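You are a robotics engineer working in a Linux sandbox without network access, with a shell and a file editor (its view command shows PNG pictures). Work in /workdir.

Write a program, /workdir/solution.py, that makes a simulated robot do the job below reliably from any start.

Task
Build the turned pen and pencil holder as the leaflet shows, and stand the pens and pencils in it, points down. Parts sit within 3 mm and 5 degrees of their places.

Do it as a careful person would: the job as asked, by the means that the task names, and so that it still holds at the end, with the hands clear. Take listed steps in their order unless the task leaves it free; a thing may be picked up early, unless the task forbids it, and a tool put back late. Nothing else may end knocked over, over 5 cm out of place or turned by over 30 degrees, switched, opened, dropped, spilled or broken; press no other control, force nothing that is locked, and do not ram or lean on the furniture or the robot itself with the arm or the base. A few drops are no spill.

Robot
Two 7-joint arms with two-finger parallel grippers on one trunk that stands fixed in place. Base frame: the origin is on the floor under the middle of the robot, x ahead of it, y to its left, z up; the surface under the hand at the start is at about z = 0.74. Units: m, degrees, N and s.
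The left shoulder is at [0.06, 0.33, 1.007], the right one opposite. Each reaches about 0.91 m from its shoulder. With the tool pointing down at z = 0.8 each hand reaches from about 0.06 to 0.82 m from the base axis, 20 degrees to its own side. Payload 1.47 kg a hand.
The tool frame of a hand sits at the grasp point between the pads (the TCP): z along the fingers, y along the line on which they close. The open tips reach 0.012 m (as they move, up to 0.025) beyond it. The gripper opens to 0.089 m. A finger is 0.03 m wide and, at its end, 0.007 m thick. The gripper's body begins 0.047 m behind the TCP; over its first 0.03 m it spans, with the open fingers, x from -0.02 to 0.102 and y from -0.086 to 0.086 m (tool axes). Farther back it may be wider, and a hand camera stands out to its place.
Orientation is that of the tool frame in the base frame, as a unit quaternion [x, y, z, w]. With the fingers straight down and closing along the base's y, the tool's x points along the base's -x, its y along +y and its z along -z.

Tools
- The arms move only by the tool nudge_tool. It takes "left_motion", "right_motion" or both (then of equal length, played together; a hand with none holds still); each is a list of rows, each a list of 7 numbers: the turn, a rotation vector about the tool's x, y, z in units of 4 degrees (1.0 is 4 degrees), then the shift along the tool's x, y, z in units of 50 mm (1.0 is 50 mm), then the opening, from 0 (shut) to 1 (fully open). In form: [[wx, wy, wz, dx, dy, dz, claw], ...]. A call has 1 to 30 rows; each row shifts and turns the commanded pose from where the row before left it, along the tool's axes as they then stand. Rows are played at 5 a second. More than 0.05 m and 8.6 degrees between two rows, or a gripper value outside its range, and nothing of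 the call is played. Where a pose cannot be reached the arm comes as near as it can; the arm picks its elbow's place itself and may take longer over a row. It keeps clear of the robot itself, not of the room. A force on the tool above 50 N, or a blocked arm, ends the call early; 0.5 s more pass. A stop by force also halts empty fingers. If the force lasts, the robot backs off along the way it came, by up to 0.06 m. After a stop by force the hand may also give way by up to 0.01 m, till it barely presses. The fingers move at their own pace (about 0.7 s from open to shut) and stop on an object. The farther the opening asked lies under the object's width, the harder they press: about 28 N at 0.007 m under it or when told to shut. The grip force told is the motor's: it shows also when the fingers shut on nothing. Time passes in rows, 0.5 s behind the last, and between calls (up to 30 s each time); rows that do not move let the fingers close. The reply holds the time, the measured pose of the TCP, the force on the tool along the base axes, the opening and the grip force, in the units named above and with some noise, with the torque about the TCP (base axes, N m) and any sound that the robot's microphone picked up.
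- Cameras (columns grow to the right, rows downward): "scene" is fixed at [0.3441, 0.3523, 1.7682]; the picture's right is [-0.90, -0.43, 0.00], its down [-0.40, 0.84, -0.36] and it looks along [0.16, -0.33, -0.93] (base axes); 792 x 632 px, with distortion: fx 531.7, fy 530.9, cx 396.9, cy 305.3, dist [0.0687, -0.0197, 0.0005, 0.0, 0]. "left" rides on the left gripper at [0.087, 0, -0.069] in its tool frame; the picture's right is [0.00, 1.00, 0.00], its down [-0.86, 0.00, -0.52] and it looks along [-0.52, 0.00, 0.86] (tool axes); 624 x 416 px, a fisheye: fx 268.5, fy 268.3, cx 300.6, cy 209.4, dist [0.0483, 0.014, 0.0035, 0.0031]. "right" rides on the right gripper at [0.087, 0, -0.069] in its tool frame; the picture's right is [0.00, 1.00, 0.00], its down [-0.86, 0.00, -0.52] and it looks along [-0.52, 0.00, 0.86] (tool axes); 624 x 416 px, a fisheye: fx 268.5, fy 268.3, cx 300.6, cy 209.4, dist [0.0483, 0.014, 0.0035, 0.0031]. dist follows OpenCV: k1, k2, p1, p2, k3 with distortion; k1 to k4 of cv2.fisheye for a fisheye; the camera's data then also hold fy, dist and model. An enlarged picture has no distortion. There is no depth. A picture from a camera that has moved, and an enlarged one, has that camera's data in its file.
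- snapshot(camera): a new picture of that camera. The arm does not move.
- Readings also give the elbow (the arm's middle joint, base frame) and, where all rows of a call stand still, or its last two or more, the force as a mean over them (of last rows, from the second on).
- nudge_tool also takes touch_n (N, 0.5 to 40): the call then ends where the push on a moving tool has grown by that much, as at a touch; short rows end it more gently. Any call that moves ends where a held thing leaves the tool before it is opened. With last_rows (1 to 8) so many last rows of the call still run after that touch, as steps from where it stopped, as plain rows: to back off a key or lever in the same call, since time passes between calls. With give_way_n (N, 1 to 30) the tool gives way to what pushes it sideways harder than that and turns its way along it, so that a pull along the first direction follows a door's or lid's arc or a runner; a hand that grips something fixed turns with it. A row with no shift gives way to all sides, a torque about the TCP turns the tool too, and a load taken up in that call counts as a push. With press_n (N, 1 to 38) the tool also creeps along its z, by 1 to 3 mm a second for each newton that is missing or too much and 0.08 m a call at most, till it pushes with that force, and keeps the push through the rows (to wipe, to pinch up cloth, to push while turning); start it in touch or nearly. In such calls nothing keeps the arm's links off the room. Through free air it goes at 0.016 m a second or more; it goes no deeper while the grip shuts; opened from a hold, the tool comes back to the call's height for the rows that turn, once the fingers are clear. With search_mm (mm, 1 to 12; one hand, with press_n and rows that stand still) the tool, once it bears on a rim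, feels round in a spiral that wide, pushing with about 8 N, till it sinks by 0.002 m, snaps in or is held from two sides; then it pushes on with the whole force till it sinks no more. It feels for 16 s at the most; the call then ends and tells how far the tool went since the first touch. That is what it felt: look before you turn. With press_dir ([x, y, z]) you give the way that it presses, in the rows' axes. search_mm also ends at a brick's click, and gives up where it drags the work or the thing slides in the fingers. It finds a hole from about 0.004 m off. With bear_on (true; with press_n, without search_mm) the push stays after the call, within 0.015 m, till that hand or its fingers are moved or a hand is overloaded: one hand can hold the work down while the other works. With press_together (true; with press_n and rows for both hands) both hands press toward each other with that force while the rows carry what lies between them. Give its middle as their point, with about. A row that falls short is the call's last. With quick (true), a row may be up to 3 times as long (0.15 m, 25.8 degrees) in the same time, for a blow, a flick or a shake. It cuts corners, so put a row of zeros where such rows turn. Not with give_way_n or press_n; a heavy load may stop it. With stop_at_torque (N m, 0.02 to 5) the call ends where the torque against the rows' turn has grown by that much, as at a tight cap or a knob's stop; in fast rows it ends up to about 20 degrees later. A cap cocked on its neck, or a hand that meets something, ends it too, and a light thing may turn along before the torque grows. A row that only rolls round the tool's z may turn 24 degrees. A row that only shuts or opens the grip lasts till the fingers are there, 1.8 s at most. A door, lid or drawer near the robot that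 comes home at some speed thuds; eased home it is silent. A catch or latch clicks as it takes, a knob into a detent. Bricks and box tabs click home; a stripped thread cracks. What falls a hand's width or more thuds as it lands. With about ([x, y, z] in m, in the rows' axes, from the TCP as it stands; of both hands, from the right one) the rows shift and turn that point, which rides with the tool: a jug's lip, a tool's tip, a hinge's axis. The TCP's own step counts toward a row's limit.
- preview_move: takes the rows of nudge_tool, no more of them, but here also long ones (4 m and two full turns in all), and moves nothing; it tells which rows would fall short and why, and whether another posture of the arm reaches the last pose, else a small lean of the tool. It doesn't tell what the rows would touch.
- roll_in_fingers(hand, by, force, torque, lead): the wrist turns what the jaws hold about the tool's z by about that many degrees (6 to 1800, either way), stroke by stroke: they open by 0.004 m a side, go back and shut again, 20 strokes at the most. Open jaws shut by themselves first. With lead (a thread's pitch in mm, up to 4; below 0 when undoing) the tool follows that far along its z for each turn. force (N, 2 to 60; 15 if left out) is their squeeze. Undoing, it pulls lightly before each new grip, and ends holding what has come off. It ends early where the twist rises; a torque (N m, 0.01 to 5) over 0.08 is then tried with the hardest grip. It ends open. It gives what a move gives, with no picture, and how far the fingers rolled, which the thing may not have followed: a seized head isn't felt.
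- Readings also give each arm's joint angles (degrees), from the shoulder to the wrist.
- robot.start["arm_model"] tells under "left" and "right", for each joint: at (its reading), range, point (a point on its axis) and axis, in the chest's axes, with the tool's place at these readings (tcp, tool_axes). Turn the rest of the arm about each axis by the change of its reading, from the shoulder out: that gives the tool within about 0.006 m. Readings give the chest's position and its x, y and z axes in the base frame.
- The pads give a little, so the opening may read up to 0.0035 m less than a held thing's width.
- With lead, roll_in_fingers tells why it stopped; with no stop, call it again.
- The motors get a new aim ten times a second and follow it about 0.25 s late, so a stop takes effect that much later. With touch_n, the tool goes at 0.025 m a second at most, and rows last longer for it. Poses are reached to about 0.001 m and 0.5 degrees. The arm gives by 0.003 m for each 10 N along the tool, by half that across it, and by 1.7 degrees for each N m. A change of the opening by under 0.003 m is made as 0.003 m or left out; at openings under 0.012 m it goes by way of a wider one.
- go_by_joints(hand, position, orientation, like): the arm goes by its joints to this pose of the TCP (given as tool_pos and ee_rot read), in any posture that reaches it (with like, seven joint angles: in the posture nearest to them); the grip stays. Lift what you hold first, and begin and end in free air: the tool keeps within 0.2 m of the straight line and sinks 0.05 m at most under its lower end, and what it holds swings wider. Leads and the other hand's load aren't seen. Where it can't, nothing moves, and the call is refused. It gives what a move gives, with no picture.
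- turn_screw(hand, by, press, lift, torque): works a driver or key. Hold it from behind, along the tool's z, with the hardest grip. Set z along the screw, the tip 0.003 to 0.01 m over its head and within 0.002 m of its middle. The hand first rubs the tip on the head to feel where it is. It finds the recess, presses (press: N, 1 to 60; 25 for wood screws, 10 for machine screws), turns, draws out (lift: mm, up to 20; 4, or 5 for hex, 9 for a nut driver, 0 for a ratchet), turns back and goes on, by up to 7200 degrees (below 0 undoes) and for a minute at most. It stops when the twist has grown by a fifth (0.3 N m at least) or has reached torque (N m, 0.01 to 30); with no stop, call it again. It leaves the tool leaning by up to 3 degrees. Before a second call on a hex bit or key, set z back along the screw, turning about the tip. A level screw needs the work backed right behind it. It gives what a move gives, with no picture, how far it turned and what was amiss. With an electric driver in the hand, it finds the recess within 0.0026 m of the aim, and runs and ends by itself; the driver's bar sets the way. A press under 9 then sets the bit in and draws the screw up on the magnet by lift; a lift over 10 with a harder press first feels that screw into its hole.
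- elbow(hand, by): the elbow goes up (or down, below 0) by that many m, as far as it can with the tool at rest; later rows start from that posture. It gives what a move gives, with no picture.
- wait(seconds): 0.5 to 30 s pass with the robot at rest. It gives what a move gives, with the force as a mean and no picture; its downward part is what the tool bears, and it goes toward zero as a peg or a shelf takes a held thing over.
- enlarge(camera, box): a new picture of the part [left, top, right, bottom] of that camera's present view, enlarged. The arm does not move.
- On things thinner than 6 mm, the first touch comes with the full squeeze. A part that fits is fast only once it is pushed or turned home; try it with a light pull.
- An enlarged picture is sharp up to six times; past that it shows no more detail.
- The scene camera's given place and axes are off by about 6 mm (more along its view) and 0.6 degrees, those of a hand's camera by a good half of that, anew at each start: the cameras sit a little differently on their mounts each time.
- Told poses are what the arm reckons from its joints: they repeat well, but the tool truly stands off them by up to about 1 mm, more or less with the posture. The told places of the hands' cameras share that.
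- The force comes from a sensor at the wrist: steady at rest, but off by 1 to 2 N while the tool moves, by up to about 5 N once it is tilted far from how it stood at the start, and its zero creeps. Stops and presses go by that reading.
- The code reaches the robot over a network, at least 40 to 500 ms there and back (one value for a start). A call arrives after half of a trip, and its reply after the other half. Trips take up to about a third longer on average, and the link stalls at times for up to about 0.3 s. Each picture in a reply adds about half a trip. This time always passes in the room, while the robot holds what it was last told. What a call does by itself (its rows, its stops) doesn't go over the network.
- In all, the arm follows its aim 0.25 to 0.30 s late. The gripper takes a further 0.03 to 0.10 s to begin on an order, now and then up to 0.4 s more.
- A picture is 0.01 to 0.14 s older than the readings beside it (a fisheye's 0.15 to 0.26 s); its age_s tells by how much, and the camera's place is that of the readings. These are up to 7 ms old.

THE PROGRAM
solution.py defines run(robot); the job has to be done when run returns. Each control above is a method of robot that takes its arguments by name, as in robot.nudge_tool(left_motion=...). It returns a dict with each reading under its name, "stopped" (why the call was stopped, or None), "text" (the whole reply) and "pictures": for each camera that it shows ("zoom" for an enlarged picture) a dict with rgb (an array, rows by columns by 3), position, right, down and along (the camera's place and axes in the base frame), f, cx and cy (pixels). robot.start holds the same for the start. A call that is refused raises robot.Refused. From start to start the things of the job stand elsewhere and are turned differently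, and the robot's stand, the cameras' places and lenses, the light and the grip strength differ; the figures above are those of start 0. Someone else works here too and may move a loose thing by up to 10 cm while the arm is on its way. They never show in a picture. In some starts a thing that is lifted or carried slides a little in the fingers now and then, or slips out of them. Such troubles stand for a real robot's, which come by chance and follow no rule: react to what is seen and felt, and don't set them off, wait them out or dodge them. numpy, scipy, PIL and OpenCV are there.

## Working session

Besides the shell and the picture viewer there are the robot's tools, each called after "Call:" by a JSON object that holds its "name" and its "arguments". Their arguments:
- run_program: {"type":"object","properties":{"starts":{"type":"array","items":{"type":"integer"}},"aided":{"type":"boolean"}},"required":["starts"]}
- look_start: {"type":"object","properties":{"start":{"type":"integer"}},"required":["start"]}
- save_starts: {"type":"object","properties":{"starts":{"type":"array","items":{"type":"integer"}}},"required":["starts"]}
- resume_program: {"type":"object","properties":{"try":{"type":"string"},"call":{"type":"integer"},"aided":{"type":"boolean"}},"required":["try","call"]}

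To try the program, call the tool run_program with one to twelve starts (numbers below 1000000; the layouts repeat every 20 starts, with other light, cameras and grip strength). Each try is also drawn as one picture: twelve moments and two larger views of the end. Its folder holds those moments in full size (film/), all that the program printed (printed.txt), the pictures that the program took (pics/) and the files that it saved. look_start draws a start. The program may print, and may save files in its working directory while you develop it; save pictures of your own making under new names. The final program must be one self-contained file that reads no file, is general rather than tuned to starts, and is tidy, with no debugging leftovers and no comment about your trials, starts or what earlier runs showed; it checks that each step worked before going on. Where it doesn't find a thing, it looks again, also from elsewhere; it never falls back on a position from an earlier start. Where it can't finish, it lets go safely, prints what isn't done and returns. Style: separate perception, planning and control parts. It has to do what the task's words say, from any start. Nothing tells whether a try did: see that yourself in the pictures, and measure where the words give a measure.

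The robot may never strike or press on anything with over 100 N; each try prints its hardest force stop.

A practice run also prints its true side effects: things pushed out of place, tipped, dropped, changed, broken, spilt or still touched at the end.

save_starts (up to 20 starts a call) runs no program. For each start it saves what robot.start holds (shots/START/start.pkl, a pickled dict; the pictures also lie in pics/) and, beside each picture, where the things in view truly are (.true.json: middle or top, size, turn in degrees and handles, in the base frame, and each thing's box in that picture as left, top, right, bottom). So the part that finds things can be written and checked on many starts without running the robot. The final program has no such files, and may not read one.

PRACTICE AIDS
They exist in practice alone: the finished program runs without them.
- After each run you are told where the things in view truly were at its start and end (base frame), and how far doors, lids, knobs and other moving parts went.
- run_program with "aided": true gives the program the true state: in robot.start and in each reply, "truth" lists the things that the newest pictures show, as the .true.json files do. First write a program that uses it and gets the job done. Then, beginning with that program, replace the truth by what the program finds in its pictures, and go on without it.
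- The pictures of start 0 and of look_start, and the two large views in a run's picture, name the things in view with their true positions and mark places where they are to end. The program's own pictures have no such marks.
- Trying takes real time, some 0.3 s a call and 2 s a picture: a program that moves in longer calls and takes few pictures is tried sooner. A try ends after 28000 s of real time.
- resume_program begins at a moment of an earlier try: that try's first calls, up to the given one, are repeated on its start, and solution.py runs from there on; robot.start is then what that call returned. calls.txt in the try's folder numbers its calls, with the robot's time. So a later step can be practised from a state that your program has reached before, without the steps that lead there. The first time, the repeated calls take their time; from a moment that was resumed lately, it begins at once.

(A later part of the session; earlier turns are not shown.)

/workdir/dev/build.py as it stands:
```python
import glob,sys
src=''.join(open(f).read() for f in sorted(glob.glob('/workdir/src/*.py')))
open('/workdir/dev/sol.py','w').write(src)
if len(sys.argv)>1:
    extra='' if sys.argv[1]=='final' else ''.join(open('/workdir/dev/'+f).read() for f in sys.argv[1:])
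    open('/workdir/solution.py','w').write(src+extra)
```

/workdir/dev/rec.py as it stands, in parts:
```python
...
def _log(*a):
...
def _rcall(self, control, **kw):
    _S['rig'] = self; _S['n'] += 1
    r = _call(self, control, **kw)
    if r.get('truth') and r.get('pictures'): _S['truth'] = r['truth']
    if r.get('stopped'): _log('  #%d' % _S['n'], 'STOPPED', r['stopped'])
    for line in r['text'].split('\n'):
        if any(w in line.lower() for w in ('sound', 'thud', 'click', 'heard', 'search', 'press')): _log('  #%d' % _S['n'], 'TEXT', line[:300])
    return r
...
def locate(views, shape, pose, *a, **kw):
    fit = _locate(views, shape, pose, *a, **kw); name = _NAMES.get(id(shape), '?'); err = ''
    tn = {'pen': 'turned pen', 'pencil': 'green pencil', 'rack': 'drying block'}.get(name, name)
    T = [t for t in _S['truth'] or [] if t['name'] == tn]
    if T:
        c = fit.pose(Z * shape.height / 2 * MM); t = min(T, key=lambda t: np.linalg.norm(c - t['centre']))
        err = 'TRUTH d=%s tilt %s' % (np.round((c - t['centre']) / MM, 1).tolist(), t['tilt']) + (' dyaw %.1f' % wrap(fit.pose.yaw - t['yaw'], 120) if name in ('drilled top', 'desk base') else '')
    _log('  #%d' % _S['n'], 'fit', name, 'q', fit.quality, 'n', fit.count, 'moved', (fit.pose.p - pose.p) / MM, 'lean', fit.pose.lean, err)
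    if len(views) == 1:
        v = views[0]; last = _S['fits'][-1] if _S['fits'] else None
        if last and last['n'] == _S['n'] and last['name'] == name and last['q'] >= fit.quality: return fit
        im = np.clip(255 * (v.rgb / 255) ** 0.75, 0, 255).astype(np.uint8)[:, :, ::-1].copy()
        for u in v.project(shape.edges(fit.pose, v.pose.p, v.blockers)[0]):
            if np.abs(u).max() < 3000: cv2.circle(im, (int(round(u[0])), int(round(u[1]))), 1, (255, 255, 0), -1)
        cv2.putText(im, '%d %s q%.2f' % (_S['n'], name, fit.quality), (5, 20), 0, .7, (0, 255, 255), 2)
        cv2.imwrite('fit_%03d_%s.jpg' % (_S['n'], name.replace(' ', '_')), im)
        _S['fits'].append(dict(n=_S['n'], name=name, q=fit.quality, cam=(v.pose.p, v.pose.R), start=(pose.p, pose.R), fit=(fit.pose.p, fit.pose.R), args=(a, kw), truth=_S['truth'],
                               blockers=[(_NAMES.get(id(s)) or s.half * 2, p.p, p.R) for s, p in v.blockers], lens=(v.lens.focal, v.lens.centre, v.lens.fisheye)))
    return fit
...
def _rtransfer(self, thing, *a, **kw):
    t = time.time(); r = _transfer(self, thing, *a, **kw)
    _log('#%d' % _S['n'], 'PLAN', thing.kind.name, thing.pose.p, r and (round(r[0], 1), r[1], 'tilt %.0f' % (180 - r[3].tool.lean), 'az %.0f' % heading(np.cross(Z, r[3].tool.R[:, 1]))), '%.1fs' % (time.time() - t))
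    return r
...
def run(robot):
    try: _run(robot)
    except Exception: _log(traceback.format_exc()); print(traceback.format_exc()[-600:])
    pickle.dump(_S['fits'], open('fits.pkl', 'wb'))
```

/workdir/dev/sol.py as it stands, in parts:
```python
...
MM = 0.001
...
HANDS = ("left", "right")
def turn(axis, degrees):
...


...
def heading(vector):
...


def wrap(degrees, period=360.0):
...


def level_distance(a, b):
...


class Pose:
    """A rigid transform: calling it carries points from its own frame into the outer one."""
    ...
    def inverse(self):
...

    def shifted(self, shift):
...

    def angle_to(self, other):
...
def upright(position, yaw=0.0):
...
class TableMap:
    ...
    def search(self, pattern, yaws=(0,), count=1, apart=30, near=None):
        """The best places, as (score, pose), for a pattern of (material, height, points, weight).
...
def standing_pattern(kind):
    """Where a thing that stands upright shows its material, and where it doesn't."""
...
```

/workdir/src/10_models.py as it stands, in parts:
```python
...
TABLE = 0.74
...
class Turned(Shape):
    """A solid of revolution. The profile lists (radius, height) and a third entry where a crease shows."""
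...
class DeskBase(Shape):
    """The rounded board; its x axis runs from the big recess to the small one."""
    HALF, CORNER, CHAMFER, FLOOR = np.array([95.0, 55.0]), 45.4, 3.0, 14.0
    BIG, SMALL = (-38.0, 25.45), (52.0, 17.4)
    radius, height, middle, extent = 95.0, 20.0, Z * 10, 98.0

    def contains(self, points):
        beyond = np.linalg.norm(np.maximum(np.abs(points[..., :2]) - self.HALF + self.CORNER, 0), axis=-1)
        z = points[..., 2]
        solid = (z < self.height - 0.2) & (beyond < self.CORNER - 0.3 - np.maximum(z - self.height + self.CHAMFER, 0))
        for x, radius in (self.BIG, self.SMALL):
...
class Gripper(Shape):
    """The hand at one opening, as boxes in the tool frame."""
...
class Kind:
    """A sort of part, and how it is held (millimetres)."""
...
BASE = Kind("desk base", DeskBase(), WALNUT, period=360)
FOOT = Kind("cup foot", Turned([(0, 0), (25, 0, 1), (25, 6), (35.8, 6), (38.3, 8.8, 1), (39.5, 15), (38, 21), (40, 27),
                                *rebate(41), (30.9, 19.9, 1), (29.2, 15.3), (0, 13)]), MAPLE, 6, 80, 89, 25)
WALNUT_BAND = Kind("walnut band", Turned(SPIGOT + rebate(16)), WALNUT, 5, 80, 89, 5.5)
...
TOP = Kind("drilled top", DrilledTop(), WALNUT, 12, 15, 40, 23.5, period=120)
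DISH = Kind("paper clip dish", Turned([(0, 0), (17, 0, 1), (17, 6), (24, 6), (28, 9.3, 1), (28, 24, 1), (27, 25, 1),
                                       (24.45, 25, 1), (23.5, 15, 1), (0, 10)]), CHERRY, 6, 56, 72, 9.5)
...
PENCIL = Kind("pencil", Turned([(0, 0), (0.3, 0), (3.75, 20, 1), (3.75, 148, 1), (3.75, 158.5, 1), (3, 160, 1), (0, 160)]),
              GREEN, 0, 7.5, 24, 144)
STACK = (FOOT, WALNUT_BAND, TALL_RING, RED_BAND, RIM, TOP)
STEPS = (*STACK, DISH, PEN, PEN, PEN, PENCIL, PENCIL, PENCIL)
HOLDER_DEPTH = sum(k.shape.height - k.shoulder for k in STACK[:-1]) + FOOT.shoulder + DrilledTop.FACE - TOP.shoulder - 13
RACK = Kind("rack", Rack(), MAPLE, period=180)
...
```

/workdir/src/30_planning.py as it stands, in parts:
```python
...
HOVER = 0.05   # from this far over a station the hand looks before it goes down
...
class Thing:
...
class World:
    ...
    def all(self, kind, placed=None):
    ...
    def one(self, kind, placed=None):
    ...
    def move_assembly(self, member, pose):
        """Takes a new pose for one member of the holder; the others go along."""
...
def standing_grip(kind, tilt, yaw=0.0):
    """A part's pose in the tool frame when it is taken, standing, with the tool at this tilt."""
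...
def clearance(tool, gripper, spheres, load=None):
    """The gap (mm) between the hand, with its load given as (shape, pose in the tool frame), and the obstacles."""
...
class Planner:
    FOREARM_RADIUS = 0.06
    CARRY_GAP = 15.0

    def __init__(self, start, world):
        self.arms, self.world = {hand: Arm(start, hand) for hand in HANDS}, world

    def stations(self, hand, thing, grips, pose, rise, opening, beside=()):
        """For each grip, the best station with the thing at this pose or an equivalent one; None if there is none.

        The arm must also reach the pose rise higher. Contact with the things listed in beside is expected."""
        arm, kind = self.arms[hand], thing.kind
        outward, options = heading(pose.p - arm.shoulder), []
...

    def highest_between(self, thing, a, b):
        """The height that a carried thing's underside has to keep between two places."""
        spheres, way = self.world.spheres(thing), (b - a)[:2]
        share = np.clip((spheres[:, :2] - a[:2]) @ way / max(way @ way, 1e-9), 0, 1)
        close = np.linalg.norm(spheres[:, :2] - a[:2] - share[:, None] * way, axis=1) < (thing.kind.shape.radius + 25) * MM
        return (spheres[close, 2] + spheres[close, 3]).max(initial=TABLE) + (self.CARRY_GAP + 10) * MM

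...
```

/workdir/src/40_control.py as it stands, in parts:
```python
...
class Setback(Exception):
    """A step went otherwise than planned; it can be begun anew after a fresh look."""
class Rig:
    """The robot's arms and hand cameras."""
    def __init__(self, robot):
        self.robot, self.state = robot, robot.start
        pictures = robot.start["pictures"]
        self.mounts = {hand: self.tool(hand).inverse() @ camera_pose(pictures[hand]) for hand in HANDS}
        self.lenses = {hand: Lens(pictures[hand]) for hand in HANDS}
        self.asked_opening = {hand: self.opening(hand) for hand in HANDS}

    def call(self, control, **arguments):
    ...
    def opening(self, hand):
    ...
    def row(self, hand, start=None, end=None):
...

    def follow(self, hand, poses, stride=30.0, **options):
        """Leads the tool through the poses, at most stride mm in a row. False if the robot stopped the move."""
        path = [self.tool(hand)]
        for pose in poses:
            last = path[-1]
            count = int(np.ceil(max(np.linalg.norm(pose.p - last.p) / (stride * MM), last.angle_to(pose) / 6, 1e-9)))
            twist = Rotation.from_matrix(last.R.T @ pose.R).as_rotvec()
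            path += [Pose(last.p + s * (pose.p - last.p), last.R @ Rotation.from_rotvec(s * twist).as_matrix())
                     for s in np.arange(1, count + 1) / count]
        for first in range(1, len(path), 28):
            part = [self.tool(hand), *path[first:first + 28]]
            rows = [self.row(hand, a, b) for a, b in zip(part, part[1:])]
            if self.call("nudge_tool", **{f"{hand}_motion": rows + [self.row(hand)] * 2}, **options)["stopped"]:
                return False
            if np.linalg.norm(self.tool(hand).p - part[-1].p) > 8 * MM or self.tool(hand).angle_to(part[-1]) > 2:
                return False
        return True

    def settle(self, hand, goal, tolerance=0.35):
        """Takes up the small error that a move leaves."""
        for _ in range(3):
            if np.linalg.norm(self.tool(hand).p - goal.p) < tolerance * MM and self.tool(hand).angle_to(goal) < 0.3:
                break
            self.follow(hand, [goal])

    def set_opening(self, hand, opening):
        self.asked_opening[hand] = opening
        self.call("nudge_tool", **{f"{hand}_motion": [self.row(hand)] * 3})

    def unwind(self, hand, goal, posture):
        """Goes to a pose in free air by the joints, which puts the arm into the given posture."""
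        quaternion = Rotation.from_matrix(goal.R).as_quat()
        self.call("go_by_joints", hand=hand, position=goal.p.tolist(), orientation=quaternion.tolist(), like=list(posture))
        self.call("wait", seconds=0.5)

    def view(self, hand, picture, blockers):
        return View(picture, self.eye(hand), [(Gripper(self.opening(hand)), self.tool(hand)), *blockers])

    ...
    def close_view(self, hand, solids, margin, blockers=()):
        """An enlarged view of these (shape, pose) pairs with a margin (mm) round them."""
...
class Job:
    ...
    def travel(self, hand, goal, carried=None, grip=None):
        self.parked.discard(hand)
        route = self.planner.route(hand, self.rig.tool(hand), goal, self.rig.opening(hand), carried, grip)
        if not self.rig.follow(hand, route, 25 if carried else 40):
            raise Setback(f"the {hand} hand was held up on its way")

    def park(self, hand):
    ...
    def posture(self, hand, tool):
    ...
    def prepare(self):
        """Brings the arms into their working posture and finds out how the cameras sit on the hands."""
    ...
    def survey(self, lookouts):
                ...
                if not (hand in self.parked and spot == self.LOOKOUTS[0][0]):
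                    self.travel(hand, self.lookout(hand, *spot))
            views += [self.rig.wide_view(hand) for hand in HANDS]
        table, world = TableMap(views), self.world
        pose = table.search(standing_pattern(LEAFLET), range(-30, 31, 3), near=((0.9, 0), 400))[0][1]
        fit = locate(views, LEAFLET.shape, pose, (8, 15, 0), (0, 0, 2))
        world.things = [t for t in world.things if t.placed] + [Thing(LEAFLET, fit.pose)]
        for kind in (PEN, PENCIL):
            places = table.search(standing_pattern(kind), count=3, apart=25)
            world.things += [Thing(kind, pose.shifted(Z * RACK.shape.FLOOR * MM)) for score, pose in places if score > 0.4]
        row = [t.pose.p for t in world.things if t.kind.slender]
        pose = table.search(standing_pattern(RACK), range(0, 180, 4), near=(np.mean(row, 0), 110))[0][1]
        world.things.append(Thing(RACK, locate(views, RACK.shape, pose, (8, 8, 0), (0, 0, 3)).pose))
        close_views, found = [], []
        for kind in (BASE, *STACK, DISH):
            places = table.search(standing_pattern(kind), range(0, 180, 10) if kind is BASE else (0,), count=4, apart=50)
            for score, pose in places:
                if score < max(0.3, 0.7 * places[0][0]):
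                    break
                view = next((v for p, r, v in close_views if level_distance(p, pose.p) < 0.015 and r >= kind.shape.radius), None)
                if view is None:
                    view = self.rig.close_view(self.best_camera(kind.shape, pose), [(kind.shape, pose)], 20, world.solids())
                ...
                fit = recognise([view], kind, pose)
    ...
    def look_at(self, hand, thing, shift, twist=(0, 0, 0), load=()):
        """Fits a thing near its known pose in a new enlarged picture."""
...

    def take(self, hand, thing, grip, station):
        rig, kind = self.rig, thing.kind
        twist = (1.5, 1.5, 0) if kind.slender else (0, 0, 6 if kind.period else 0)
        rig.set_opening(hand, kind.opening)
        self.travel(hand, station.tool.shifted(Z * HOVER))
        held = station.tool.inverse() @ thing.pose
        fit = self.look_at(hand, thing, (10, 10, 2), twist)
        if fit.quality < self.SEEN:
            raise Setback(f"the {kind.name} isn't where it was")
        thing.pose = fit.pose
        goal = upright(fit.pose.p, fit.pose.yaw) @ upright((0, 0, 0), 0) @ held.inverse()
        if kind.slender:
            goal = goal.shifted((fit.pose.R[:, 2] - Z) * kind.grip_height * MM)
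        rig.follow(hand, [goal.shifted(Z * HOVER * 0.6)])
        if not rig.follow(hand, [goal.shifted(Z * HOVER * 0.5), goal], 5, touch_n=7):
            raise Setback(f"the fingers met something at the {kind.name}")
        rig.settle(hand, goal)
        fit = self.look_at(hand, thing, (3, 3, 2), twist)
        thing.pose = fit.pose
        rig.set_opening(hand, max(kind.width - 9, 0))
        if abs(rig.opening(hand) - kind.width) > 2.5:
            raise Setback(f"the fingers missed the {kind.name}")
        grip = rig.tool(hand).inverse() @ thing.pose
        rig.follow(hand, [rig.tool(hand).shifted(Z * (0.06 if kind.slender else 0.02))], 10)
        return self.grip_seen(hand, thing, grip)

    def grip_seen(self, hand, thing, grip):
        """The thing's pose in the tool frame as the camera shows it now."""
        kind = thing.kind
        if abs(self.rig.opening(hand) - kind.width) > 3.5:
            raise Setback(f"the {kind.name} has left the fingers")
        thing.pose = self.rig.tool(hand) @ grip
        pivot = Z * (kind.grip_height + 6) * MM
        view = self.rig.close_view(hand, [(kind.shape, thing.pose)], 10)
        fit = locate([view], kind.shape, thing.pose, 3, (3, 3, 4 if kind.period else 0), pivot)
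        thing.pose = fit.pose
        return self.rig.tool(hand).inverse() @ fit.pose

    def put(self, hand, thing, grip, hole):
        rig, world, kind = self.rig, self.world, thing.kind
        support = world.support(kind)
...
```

```bash
cd /workdir; cat runs/011_start0/exp.txt
```

```text
start [ 0.  -0.5 -0.1] [-0.11 -0.13 -0.03]
move [20.7 49.3  5. ] 8 [-4.  3.  5.]  [-0.1  0.2 -0.6] [ 0.02 -0.17  0.1 ]
move [-20.7 -49.3  -5. ] 8 [ 4. -3. -5.]  [0.1 0.2 0. ] [ 0.02  0.01 -0.23]
move [-32.2  34.9   5.5] 8 [1. 0. 7.]  [-0.3  0.  -0.4] [-0.21  0.15 -0.02]
move [ 32.2 -34.9  -5.5] 8 [-1. -0. -7.]  [ 0.  -0.4  0. ] [0.17 0.01 0.27]
move [-44.2  -9.8  -7.2] 8 [ 2.  0. -4.]  [ 0.8 -0.   0.2] [0.16 0.19 0.1 ]
move [44.2  9.8  7.2] 8 [-2. -0.  4.]  [ 0.   0.4 -0.1] [-0.13 -0.02 -0.03]
move [-46.9 -15.4   0.1] 8 [-1.  4. 12.]  [ 0.3  0.1 -0. ] [ 0.1  -0.11 -0.25]
move [46.9 15.4 -0.1] 8 [  1.  -4. -12.]  [-0.1  0.2  0.3] [0.3  0.06 0.16]
move [-162.7 -113.3   -2.6] 8 [-1.  1.  3.]  [-0.2  0.  -0.4] [-0.14 -0.03  0.  ]
move [162.7 113.3   2.6] 8 [ 1. -1. -3.]  [ 0.1  0.3 -0.3] [-0.14 -0.16  0.21]
move [127.1 -66.7  -5.7] 8 [6. 2. 8.]  [-0.1 -0.5 -0.3] [-0.18 -0.03 -0.04]
move [-127.1   66.7    5.7] 8 [-6. -2. -8.]  [-0.2 -0.4 -0.4] [ 0.15 -0.08 -0.21]
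move [0.3 0.  0. ] 1 [0 0 0]  [-0.5 -0.3 -0.2] [ 0.24 -0.07 -0.08]
move [0.3 0.  0. ] 1 [0 0 0]  [ 0.2 -0.  -0.2] [ 0.24 -0.07 -0.08]
move [0.3 0.  0. ] 1 [0 0 0]  [-0.1 -0.  -0.2] [ 0.24 -0.07 -0.08]
move [0.3 0.  0. ] 1 [0 0 0]  [-0.4 -0.  -0.1] [ 0.24 -0.07 -0.08]
move [0.3 0.  0. ] 1 [0 0 0]  [ 0.1  0.5 -0.2] [ 0.24 -0.07 -0.08]
move [0.3 0.  0. ] 1 [0 0 0]  [-0.2  0.4 -0.2] [ 0.24 -0.07 -0.08]
move [0.3 0.  0. ] 1 [0 0 0]  [ 0.2 -0.5 -0.1] [ 0.24 -0.07 -0.08]
move [0.3 0.  0. ] 1 [0 0 0]  [ 0.5  0.3 -0.3] [ 0.24 -0.07 -0.08]
move [0.3 0.  0. ] 1 [0 0 0]  [ 0.2  0.3 -0.3] [ 0.24 -0.07 -0.08]
move [0.3 0.  0. ] 1 [0 0 0]  [-0.1  0.2 -0.3] [ 0.24 -0.07 -0.08]
move [0.3 0.  0. ] 1 [0 0 0]  [-0.4  0.3 -0.3] [ 0.24 -0.07 -0.08]
move [0.3 0.  0. ] 1 [0 0 0]  [ 0.3  0.6 -0.1] [ 0.24 -0.07 -0.08]
move [0.  0.3 0. ] 1 [0 0 0]  [ 0.3  0.3 -0.1] [ 0.24 -0.07 -0.08]
move [0.  0.3 0. ] 1 [0 0 0]  [ 0.3 -0.  -0.1] [ 0.24 -0.07 -0.08]
move [0.  0.3 0. ] 1 [0 0 0]  [ 0.3 -0.3 -0.1] [ 0.24 -0.07 -0.08]
move [0.  0.3 0. ] 1 [0 0 0]  [ 0.   0.2 -0.3] [ 0.24 -0.07 -0.08]
move [0.  0.3 0. ] 1 [0 0 0]  [ 0.  -0.1 -0.4] [ 0.24 -0.07 -0.08]
move [0.  0.3 0. ] 1 [0 0 0]  [ 0.  -0.4 -0.4] [ 0.24 -0.07 -0.08]
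move [0.  0.3 0. ] 1 [0 0 0]  [ 0.9 -0.4 -0.2] [ 0.24 -0.07 -0.08]
move [0.  0.3 0. ] 1 [0 0 0]  [ 0.2  0.4 -0.2] [ 0.24 -0.07 -0.08]
move [0.  0.3 0. ] 1 [0 0 0]  [ 0.2  0.1 -0.2] [ 0.24 -0.07 -0.08]
move [0.  0.3 0. ] 1 [0 0 0]  [ 0.2 -0.2 -0.2] [ 0.24 -0.07 -0.08]
move [0.  0.3 0. ] 1 [0 0 0]  [0.1 0.3 1.1] [ 0.24 -0.07 -0.08]
move [0.  0.3 0. ] 1 [0 0 0]  [0.1 0.  1. ] [ 0.24 -0.07 -0.08]
move [ 0  0 -2] 1 [0 0 0]  [-0.2  0.2  0.8] [ 0.24 -0.07 -0.08]
move [ 0  0 -2] 1 [0 0 0]  [0.1 0.  1. ] [ 0.24 -0.07 -0.08]
move [ 0  0 -2] 1 [0 0 0]  [-0.2  0.2  0. ] [ 0.24 -0.07 -0.08]
move [ 0  0 -2] 1 [0 0 0]  [0.  0.3 0.1] [ 0.24 -0.07 -0.08]
move [ 0  0 -2] 1 [0 0 0]  [-0.1  0.3  0.3] [ 0.24 -0.07 -0.08]
move [ 0  0 -2] 1 [0 0 0]  [0.  0.4 0.3] [ 0.24 -0.07 -0.08]
move [ 0  0 -2] 1 [0 0 0]  [-0.1  0.3  0.3] [ 0.24 -0.07 -0.08]
move [ 0  0 -2] 1 [0 0 0]  [0.  0.3 0.4] [ 0.24 -0.07 -0.08]
move [0 0 6] 3 [0 0 0]  [-0.1  0.  -0.1] [ 0.24 -0.07 -0.08]
move [ 0  0 -6] 3 [0 0 0]  [0.1 0.3 0.4] [ 0.24 -0.07 -0.08]
move [0 0 6] 3 [0 0 0]  [0.  0.4 0.7] [ 0.24 -0.07 -0.08]
move [ 0  0 -6] 3 [0 0 0]  [0.2 0.2 0.2] [ 0.24 -0.07 -0.08]
move [0 0 6] 3 [0 0 0]  [0.2 0.3 0.5] [ 0.24 -0.07 -0.08]
move [ 0  0 -6] 3 [0 0 0]  [0.1 0.4 0.2] [ 0.24 -0.07 -0.08]
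move [0 0 6] 3 [0 0 0]  [0.  0.5 0.2] [ 0.24 -0.07 -0.08]
move [ 0  0 -6] 3 [0 0 0]  [ 0.3  0.3 -0.3] [ 0.24 -0.07 -0.08]
move [0 0 0] 1 [0. 0. 0.]  [ 0.3  0.3 -0.2] [ 0.24 -0.22 -0.08]
move [0 0 0] 1 [0. 0. 0.]  [ 0.4  0.4 -0.1] [-0.06  0.06 -0.13]
move [0 0 0] 1 [0. 0. 0.]  [ 0.4  0.3 -0.1] [-0.06 -0.09 -0.13]
move [0 0 0] 1 [0. 0. 0.]  [ 0.4  0.3 -0.1] [-0.06 -0.24 -0.13]
move [0 0 0] 1 [0. 0. 0.]  [ 0.4  0.3 -0.1] [-0.06 -0.39 -0.13]
move [0 0 0] 1 [0. 0. 0.]  [ 0.5  0.3 -0.1] [ 0.17  0.21 -0.18]
move [0 0 0] 1 [0. 0. 0.]  [ 0.5  0.3 -0.1] [ 0.17  0.06 -0.18]
move [0 0 0] 1 [0. 0. 0.]  [ 0.5  0.3 -0.1] [ 0.17 -0.09 -0.18]
move [0 0 6] 3 [0 0 0]  [-0.3  0.1  0.4] [ 0.17 -0.09 -0.18]
move [ 0  0 -6] 6 [0 0 0] {'touch_n': 5} [0.3 0.7 0.6] [ 0.17 -0.09 -0.18]
move [0 0 6] 3 [0 0 0]  [-0.1  0.6  0.2] [ 0.16 -0.12 -0.05]
move [ 0  0 -6] 6 [0 0 0] {'touch_n': 5} [0.1 0.4 0.4] [ 0.17 -0.09 -0.18]
move [0 0 6] 3 [0 0 0]  [-0.4  0.4  0.8] [ 0.17 -0.09 -0.18]
move [ 0  0 -6] 6 [0 0 0] {'touch_n': 5} [-0.2  0.5  1.3] [ 0.17 -0.09 -0.18]
```

```bash
cd /workdir
python3 - <<'E'
import re
p='/workdir/src/10_models.py'; s=open(p).read()
s=s.replace('''FOOT = Kind("cup foot", Turned([(0, 0), (25, 0, 1), (25, 6), (35.8, 6),''','''FOOT = Kind("cup foot", Turned([(0, 0), (25, 0, 1), (25, 7), (35.8, 7),''').replace("MAPLE, 6, 80, 89, 25)","MAPLE, 7, 80, 89, 25)")
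s=s.replace("np.array([95.0, 55.0]), 45.4, 3.0, 14.0","np.array([95.0, 55.0]), 45.4, 3.0, 13.0")
open(p,'w').write(s)

p='/workdir/src/30_planning.py'; s=open(p).read()
a=s.index("    def highest_between"); 
s=s[:a]+'''    def height_over(self, thing, place):
        """The height at which a carried thing's underside is clear of all that stands round this place."""
        spheres = self.world.spheres(thing)
        close = np.linalg.norm(spheres[:, :2] - place[:2], axis=1) < (thing.kind.shape.radius + 25) * MM
        return (spheres[close, 2] + spheres[close, 3]).max(initial=TABLE) + self.CARRY_GAP * MM

    def setting(self, hand, thing, grips, seat):
        """Stations for setting a thing down at the seat."""
        kind = thing.kind
        beside = [self.world.support(kind)] if kind in STACK[1:] else []
        return self.stations(hand, thing, grips, seat, self.height_over(thing, seat.p) - seat.p[2] + 0.01, kind.release, beside)

    def transfer(self, thing, seat):
        """The hand, grip and station with which the thing is best taken to the seat, or None."""
        kind, plans = thing.kind, []
        tilts = [t for t in range(10, 60, 5) if t <= 35 or not kind.slender]
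        choices = list(itertools.product(tilts, np.arange(0, kind.period, 12) if kind.period else (0,)))
        grips = [standing_grip(kind, *choice) for choice in choices]
        for hand in HANDS:
            if max(level_distance(p, self.arms[hand].shoulder) for p in (thing.pose.p, seat.p)) > 0.93:
                continue
            across = max(0, -np.sign(self.arms[hand].shoulder[1]) * thing.pose.p[1] - 0.1) / 0.1
            takes = self.stations(hand, thing, grips, thing.pose, self.LOWEST_CARRY + 0.015, kind.opening)
            sets = self.setting(hand, thing, grips, seat)
            plans += [(take.cost + put.cost + ((tilt - 23) / 12) ** 2 + across ** 2, hand, grip, take)
                      for (tilt, _), grip, take, put in zip(choices, grips, takes, sets) if take and put]
        return min(plans, key=lambda plan: plan[0]) if plans else None

    def arc(self, hand, start, goal):
        """Poses from the start to the goal, swung round the shoulder so that they stay in reach."""
        centre = self.arms[hand].shoulder
        radii = [level_distance(pose.p, centre) for pose in (start, goal)]
        first, swing = heading(start.p - centre), wrap(heading(goal.p - centre) - heading(start.p - centre))
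        rest = Rotation.from_matrix(turn(Z, -swing) @ goal.R @ start.R.T).as_rotvec()
        count = int(max(level_distance(start.p, goal.p) / 0.02, start.angle_to(goal) / 6)) + 2
        return [Pose([*(centre + np.interp(s, (0, 1), radii) * turn(Z, first + s * swing) @ X)[:2], start.p[2] + s * (goal.p[2] - start.p[2])],
                     turn(Z, s * swing) @ Rotation.from_rotvec(s * rest).as_matrix() @ start.R) for s in np.linspace(0, 1, count)]

    def route(self, hand, start, goal, opening, carried=None, grip=None):
        """Poses from the start to the goal that rise only once, and only as far as the things on the way demand."""
        spheres, gripper = self.world.spheres(carried), Gripper(opening)
        load = None if carried is None else (carried.kind.shape, grip)
        gap = self.CARRY_GAP if carried else 2 * self.CARRY_GAP
        poses = self.arc(hand, start, goal)
        heights = []
        for pose in poses:
            lowest = min(pose(gripper.corners * MM)[..., 2].min(), (pose @ grip).p[2] if carried else np.inf)
            pose = pose.shifted(Z * max(TABLE + self.LOWEST_CARRY - lowest, 0))
            while clearance(pose, gripper, spheres, load) < gap and pose.p[2] < 1.3:
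                pose = pose.shifted(Z * 0.006)
            heights.append(pose.p[2])
        heights = np.minimum(np.maximum.accumulate(heights), np.maximum.accumulate(heights[::-1])[::-1])
        heights = [heights[max(k - 1, 0):k + 2].max() for k in range(len(poses))]
        return [*(Pose([*pose.p[:2], z], pose.R) for pose, z in zip(poses, heights)), goal]
'''
s=s.replace("    CARRY_GAP = 15.0\n","    CARRY_GAP = 15.0\n    LOWEST_CARRY = 0.055   # clears any loose part on the table, also one that has been moved meanwhile\n")
open(p,'w').write(s)

p='/workdir/src/40_control.py'; s=open(p).read()
s=s.replace('''        self.asked_opening = {hand: self.opening(hand) for hand in HANDS}
''','''        self.aims = {hand: self.tool(hand) for hand in HANDS}
        self.asked_opening = {hand: self.opening(hand) for hand in HANDS}
''')
a=s.index("    def follow("); b=s.index("    def set_opening")
s=s[:a]+'''    def follow(self, hand, poses, stride=30.0, **options):
        """Leads the tool through the poses, at most stride mm in a row. False if it was stopped or fell short."""
        path = [self.aims[hand]]
        for pose in poses:
            last = path[-1]
            count = int(np.ceil(max(np.linalg.norm(pose.p - last.p) / (stride * MM), last.angle_to(pose) / 6) - 0.01))
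            twist = Rotation.from_matrix(last.R.T @ pose.R).as_rotvec()
            path += [Pose(last.p + s * (pose.p - last.p), last.R @ Rotation.from_rotvec(s * twist).as_matrix())
                     for s in np.linspace(0, 1, count + 1)[1:]]
        for first in range(0, len(path) - 1, 28):
            part = path[first:first + 29]
            rows = [self.row(hand, a, b) for a, b in zip(part, part[1:])]
            stopped = self.call("nudge_tool", **{f"{hand}_motion": rows + [self.row(hand)] * 2}, **options)["stopped"]
            tool = self.tool(hand)
            if stopped or np.linalg.norm(tool.p - part[-1].p) > 10 * MM or tool.angle_to(part[-1]) > 3:
                self.aims[hand] = tool
                return False
            self.aims[hand] = part[-1]
        return True

    def shift(self, hand, way, stride=10.0, **options):
        return self.follow(hand, [self.aims[hand].shifted(way)], stride, **options)

'''+s[b:]
s=s.replace('''        self.call("wait", seconds=0.5)

    def view''','''        self.call("wait", seconds=0.5)
        self.aims[hand] = goal

    def view''')
s=s.replace("self.planner.route(hand, self.rig.tool(hand), goal,","self.planner.route(hand, self.rig.aims[hand], goal,")
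s=s.replace('''        for kind in (BASE, *STACK, DISH):
            places''','''        for kind in (BASE, *STACK, DISH):
            if world.one(kind):
                continue
            places''')
s=s.replace('''            places = table.search(standing_pattern(kind), count=3, apart=25)
            world.things += [Thing(kind, pose.shifted(Z * RACK.shape.FLOOR * MM)) for score, pose in places if score > 0.4]''','''            places = table.search(standing_pattern(kind), count=3 - len(world.all(kind)), apart=25)
            world.things += [Thing(kind, pose.shifted(Z * RACK.shape.FLOOR * MM)) for score, pose in places if score > 0.4]''')
a=s.index("    def take(")
s=s[:a]+'''    def take(self, hand, thing, grip, station):
        rig, kind = self.rig, thing.kind
        twist = (1.5, 1.5, 0) if kind.slender else (0, 0, 6 if kind.period else 0)
        rig.set_opening(hand, kind.opening)
        self.travel(hand, station.tool.shifted(Z * HOVER))
        held = station.tool.inverse() @ thing.pose
        fit = self.look_at(hand, thing, (10, 10, 2), twist)
        if fit.quality < self.SEEN:
            raise Setback(f"the {kind.name} isn't where it was")
        yaw = fit.pose.yaw if kind.period else thing.pose.yaw
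        thing.pose = fit.pose
        goal = upright(fit.pose.p, yaw) @ held.inverse()
        if kind.slender:
            goal = goal.shifted((fit.pose.R[:, 2] - Z) * kind.grip_height * MM)
        rig.follow(hand, [goal.shifted(Z * HOVER * 0.8)])
        if not rig.follow(hand, [goal], 5, touch_n=7):
            raise Setback(f"the fingers met something at the {kind.name}")
        fit = self.look_at(hand, thing, (3, 3, 2), twist)
        thing.pose = fit.pose
        rig.set_opening(hand, max(kind.width - 9, 0))
        if abs(rig.opening(hand) - kind.width) > 2.5:
            raise Setback(f"the fingers missed the {kind.name}")
        grip = rig.tool(hand).inverse() @ thing.pose
        rig.shift(hand, Z * (0.06 if kind.slender else 0.02))
        return self.grip_seen(hand, thing, grip)

    def grip_seen(self, hand, thing, grip):
        """The thing's pose in the tool frame as the camera shows it now."""
        kind = thing.kind
        if abs(self.rig.opening(hand) - kind.width) > 3.5:
            raise Setback(f"the {kind.name} has left the fingers")
        thing.pose = self.rig.tool(hand) @ grip
        pivot = Z * (kind.grip_height + 6) * MM
        view = self.rig.close_view(hand, [(kind.shape, thing.pose)], 10)
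        fit = locate([view], kind.shape, thing.pose, 3, (3, 3, 4 if kind.period else 0), pivot)
        thing.pose = fit.pose
        return self.rig.tool(hand).inverse() @ fit.pose

    def put(self, hand, thing, grip, hole):
        rig, world, kind = self.rig, self.world, thing.kind
        support = world.support(kind)
        seat = world.seat(kind, hole)
        station = self.planner.setting(hand, thing, [grip], seat)[0]
        if station is None:
            raise Setback(f"the {kind.name} can't be set down as it is held")
        rise = self.planner.height_over(thing, seat.p) - seat.p[2]
        back = np.cross(station.tool.R[:, 1], Z) * (kind.shape.radius + 35) * MM
        stand_off = station.tool.shifted(Z * rise + back)
        while clearance(stand_off, Gripper(kind.width), world.spheres(thing), (kind.shape, grip)) < Planner.CARRY_GAP:
            stand_off = stand_off.shifted(Z * 0.01)
        self.travel(hand, stand_off, thing, grip)
        grip = self.grip_seen(hand, thing, grip)
        for member in [world.one(BASE), support] if kind is TOP else [support]:
            fit = self.look_at(hand, member, (8, 8, 3), (0, 0, 4 if member.kind.period else 0))
            if fit.quality < self.SEEN:
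                raise Setback(f"the {member.kind.name} isn't where it was")
            world.move_assembly(member, fit.pose)
        seat = world.seat(kind, hole)
        swing = wrap((station.tool @ grip).yaw - seat.yaw)
        seat = seat @ upright((0, 0, 0), swing - wrap(swing, kind.period) if kind.period else swing)
        entry = (HOLDER_DEPTH if kind.slender else kind.shoulder) * MM
        goal = seat @ grip.inverse()
        rig.follow(hand, [Pose([*goal.p[:2], rig.aims[hand].p[2]], goal.R), goal.shifted(Z * (entry + 0.008))], 15)
        grip = self.grip_seen(hand, thing, grip)
        goal = seat @ grip.inverse()
        rig.follow(hand, [goal.shifted(Z * (entry + 0.005))])
        if kind.slender:
            rig.follow(hand, [goal.shifted(Z * (entry - 0.025))], 2, touch_n=5)
            rig.follow(hand, [goal.shifted(Z * 0.008)], 5, touch_n=5)
        rig.follow(hand, [goal.shifted(-Z * 0.003)], 1, touch_n=5 if kind.slender else 14)
        self.note("contact", hand, goal)
        rig.follow(hand, [goal])
        rig.set_opening(hand, kind.release)
        rig.shift(hand, Z * HOVER)
        thing.pose, thing.placed = seat, True
        fit = self.look_at(hand, thing, (3, 3, 6), (3, 3, 4 if kind.period else 0))
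        self.note("seated", hand, None, (fit.pose.p - seat.p) / MM, fit.pose.lean)
        thing.pose = fit.pose if kind.slender or kind is TOP else upright(fit.pose.p, seat.yaw)

    def note(self, *arguments):
        pass

    def drifted(self, hand):
        angles = self.rig.state[f"{hand}_joint angles"]
        return np.abs(np.subtract(angles, self.posture(hand, self.rig.tool(hand)))).max() > 25

    def build(self):
        self.prepare()
        self.survey(self.LOOKOUTS[0])
        for number, kind in enumerate(STEPS):
            hole = (2 * len(self.world.all(kind, True)) + (kind is PENCIL)) if kind.slender else 0
            for attempt in range(2):
                try:
                    thing = min(self.world.all(kind, placed=False), key=lambda t: t.pose.p[0])
                    cost, hand, grip, station = self.planner.transfer(thing, self.world.seat(kind, hole))
                    for other in HANDS:
                        if other != hand or self.drifted(hand):
                            self.park(other)
                    grip = self.take(hand, thing, grip, station)
                    self.put(hand, thing, grip, hole)
                    break
                except Setback as setback:
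                    print(setback)
                    self.note("setback", hand, None, setback)
                    self.rig.set_opening(hand, kind.opening)
                    self.rig.shift(hand, Z * 0.05)
                    self.survey(self.LOOKOUTS[0])
            else:
                return
        for hand in HANDS:
            self.park(hand)


def run(robot):
    Job(robot).build()
'''
open(p,'w').write(s)
p='/workdir/dev/rec.py'; s=open(p).read()
s=s.replace("_log('  #%d' % _S['n'], 'STOPPED', r['stopped'])","_log('  #%d' % _S['n'], 'STOPPED', r['stopped'][:110])")
s=s.replace("print(traceback.format_exc()[-600:])","print(traceback.format_exc()[-200:])")
s=s.replace("r and (round(r[0], 1),","r and (round(float(r[0]), 1),")
s=s.replace("""    _log('  #%d' % _S['n'], 'fit', name,""","""    if not (_S.get('quiet') and fit.quality < 0.5 and name == 'drilled top'): _log('  #%d' % _S['n'], 'fit', name,""")
s+='''
_recognise = recognise
def recognise(*a):
    _S['quiet'] = True
    try: return _recognise(*a)
    finally: _S['quiet'] = False
'''
open(p,'w').write(s)
E
python3 dev/build.py rec.py
```

```text
(no output)
```

Call:
{"name": "run_program", "arguments": {"starts": [0], "aided": true}}

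```text
start 0: the program ran to its end; ended at 647 s after 351 calls; force stops 0; side effects: none; picture: runs/012_start0/film.png
truly, at the start (base frame, m): desk base middle [0.594, -0.001, 0.75], turned -93.0 degrees; cup foot middle [0.575, 0.192, 0.76], turned 80.0 degrees; walnut band middle [0.702, 0.379, 0.748], turned 139.0 degrees; tall maple ring middle [0.717, 0.221, 0.757], turned -96.0 degrees; red band middle [0.433, 0.389, 0.748], turned 44.0 degrees; grooved cup rim middle [0.406, 0.056, 0.751], turned 76.0 degrees; drilled top middle [0.504, -0.203, 0.76], turned -49.0 degrees; paper clip dish middle [0.733, -0.133, 0.752], turned -149.0 degrees; turned pen middle [0.623, -0.256, 0.819], turned 89.0 degrees; green pencil middle [0.661, -0.255, 0.826], turned 89.0 degrees; turned pen middle [0.702, -0.257, 0.819], turned 89.0 degrees; green pencil middle [0.742, -0.256, 0.826], turned 89.0 degrees; turned pen middle [0.782, -0.259, 0.819], turned 89.0 degrees; green pencil middle [0.821, -0.259, 0.826], turned 89.0 degrees; star knob middle [0.515, -0.465, 0.752], turned 90.0 degrees
truly, at the end (base frame, m): desk base middle [0.594, -0.001, 0.75], turned -93.0 degrees; cup foot middle [0.596, 0.038, 0.773], turned 67.0 degrees; walnut band middle [0.596, 0.038, 0.797], turned 107.0 degrees; tall maple ring middle [0.596, 0.038, 0.817], turned -119.0 degrees; red band middle [0.596, 0.039, 0.838], turned 71.0 degrees; grooved cup rim middle [0.595, 0.039, 0.852], turned 44.0 degrees; drilled top middle [0.595, 0.04, 0.869], turned 30.0 degrees; paper clip dish middle [0.592, -0.053, 0.767], turned -120.0 degrees; turned pen middle [0.577, 0.051, 0.842], turned 98.0 degrees; green pencil middle [0.577, 0.029, 0.85], turned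 138.0 degrees; turned pen middle [0.594, 0.018, 0.842], turned 118.0 degrees; green pencil middle [0.613, 0.029, 0.85], turned 77.0 degrees; turned pen middle [0.614, 0.05, 0.842], turned 108.0 degrees; green pencil middle [0.82, -0.261, 0.826], turned 90.0 degrees; drying block middle [0.723, -0.257, 0.765], turned -91.0 degrees; star knob middle [0.515, -0.465, 0.752], turned 90.0 degrees
the red band isn't where it was
the pencil can't be set down as it is held
the pencil can't be set down as it is held
```

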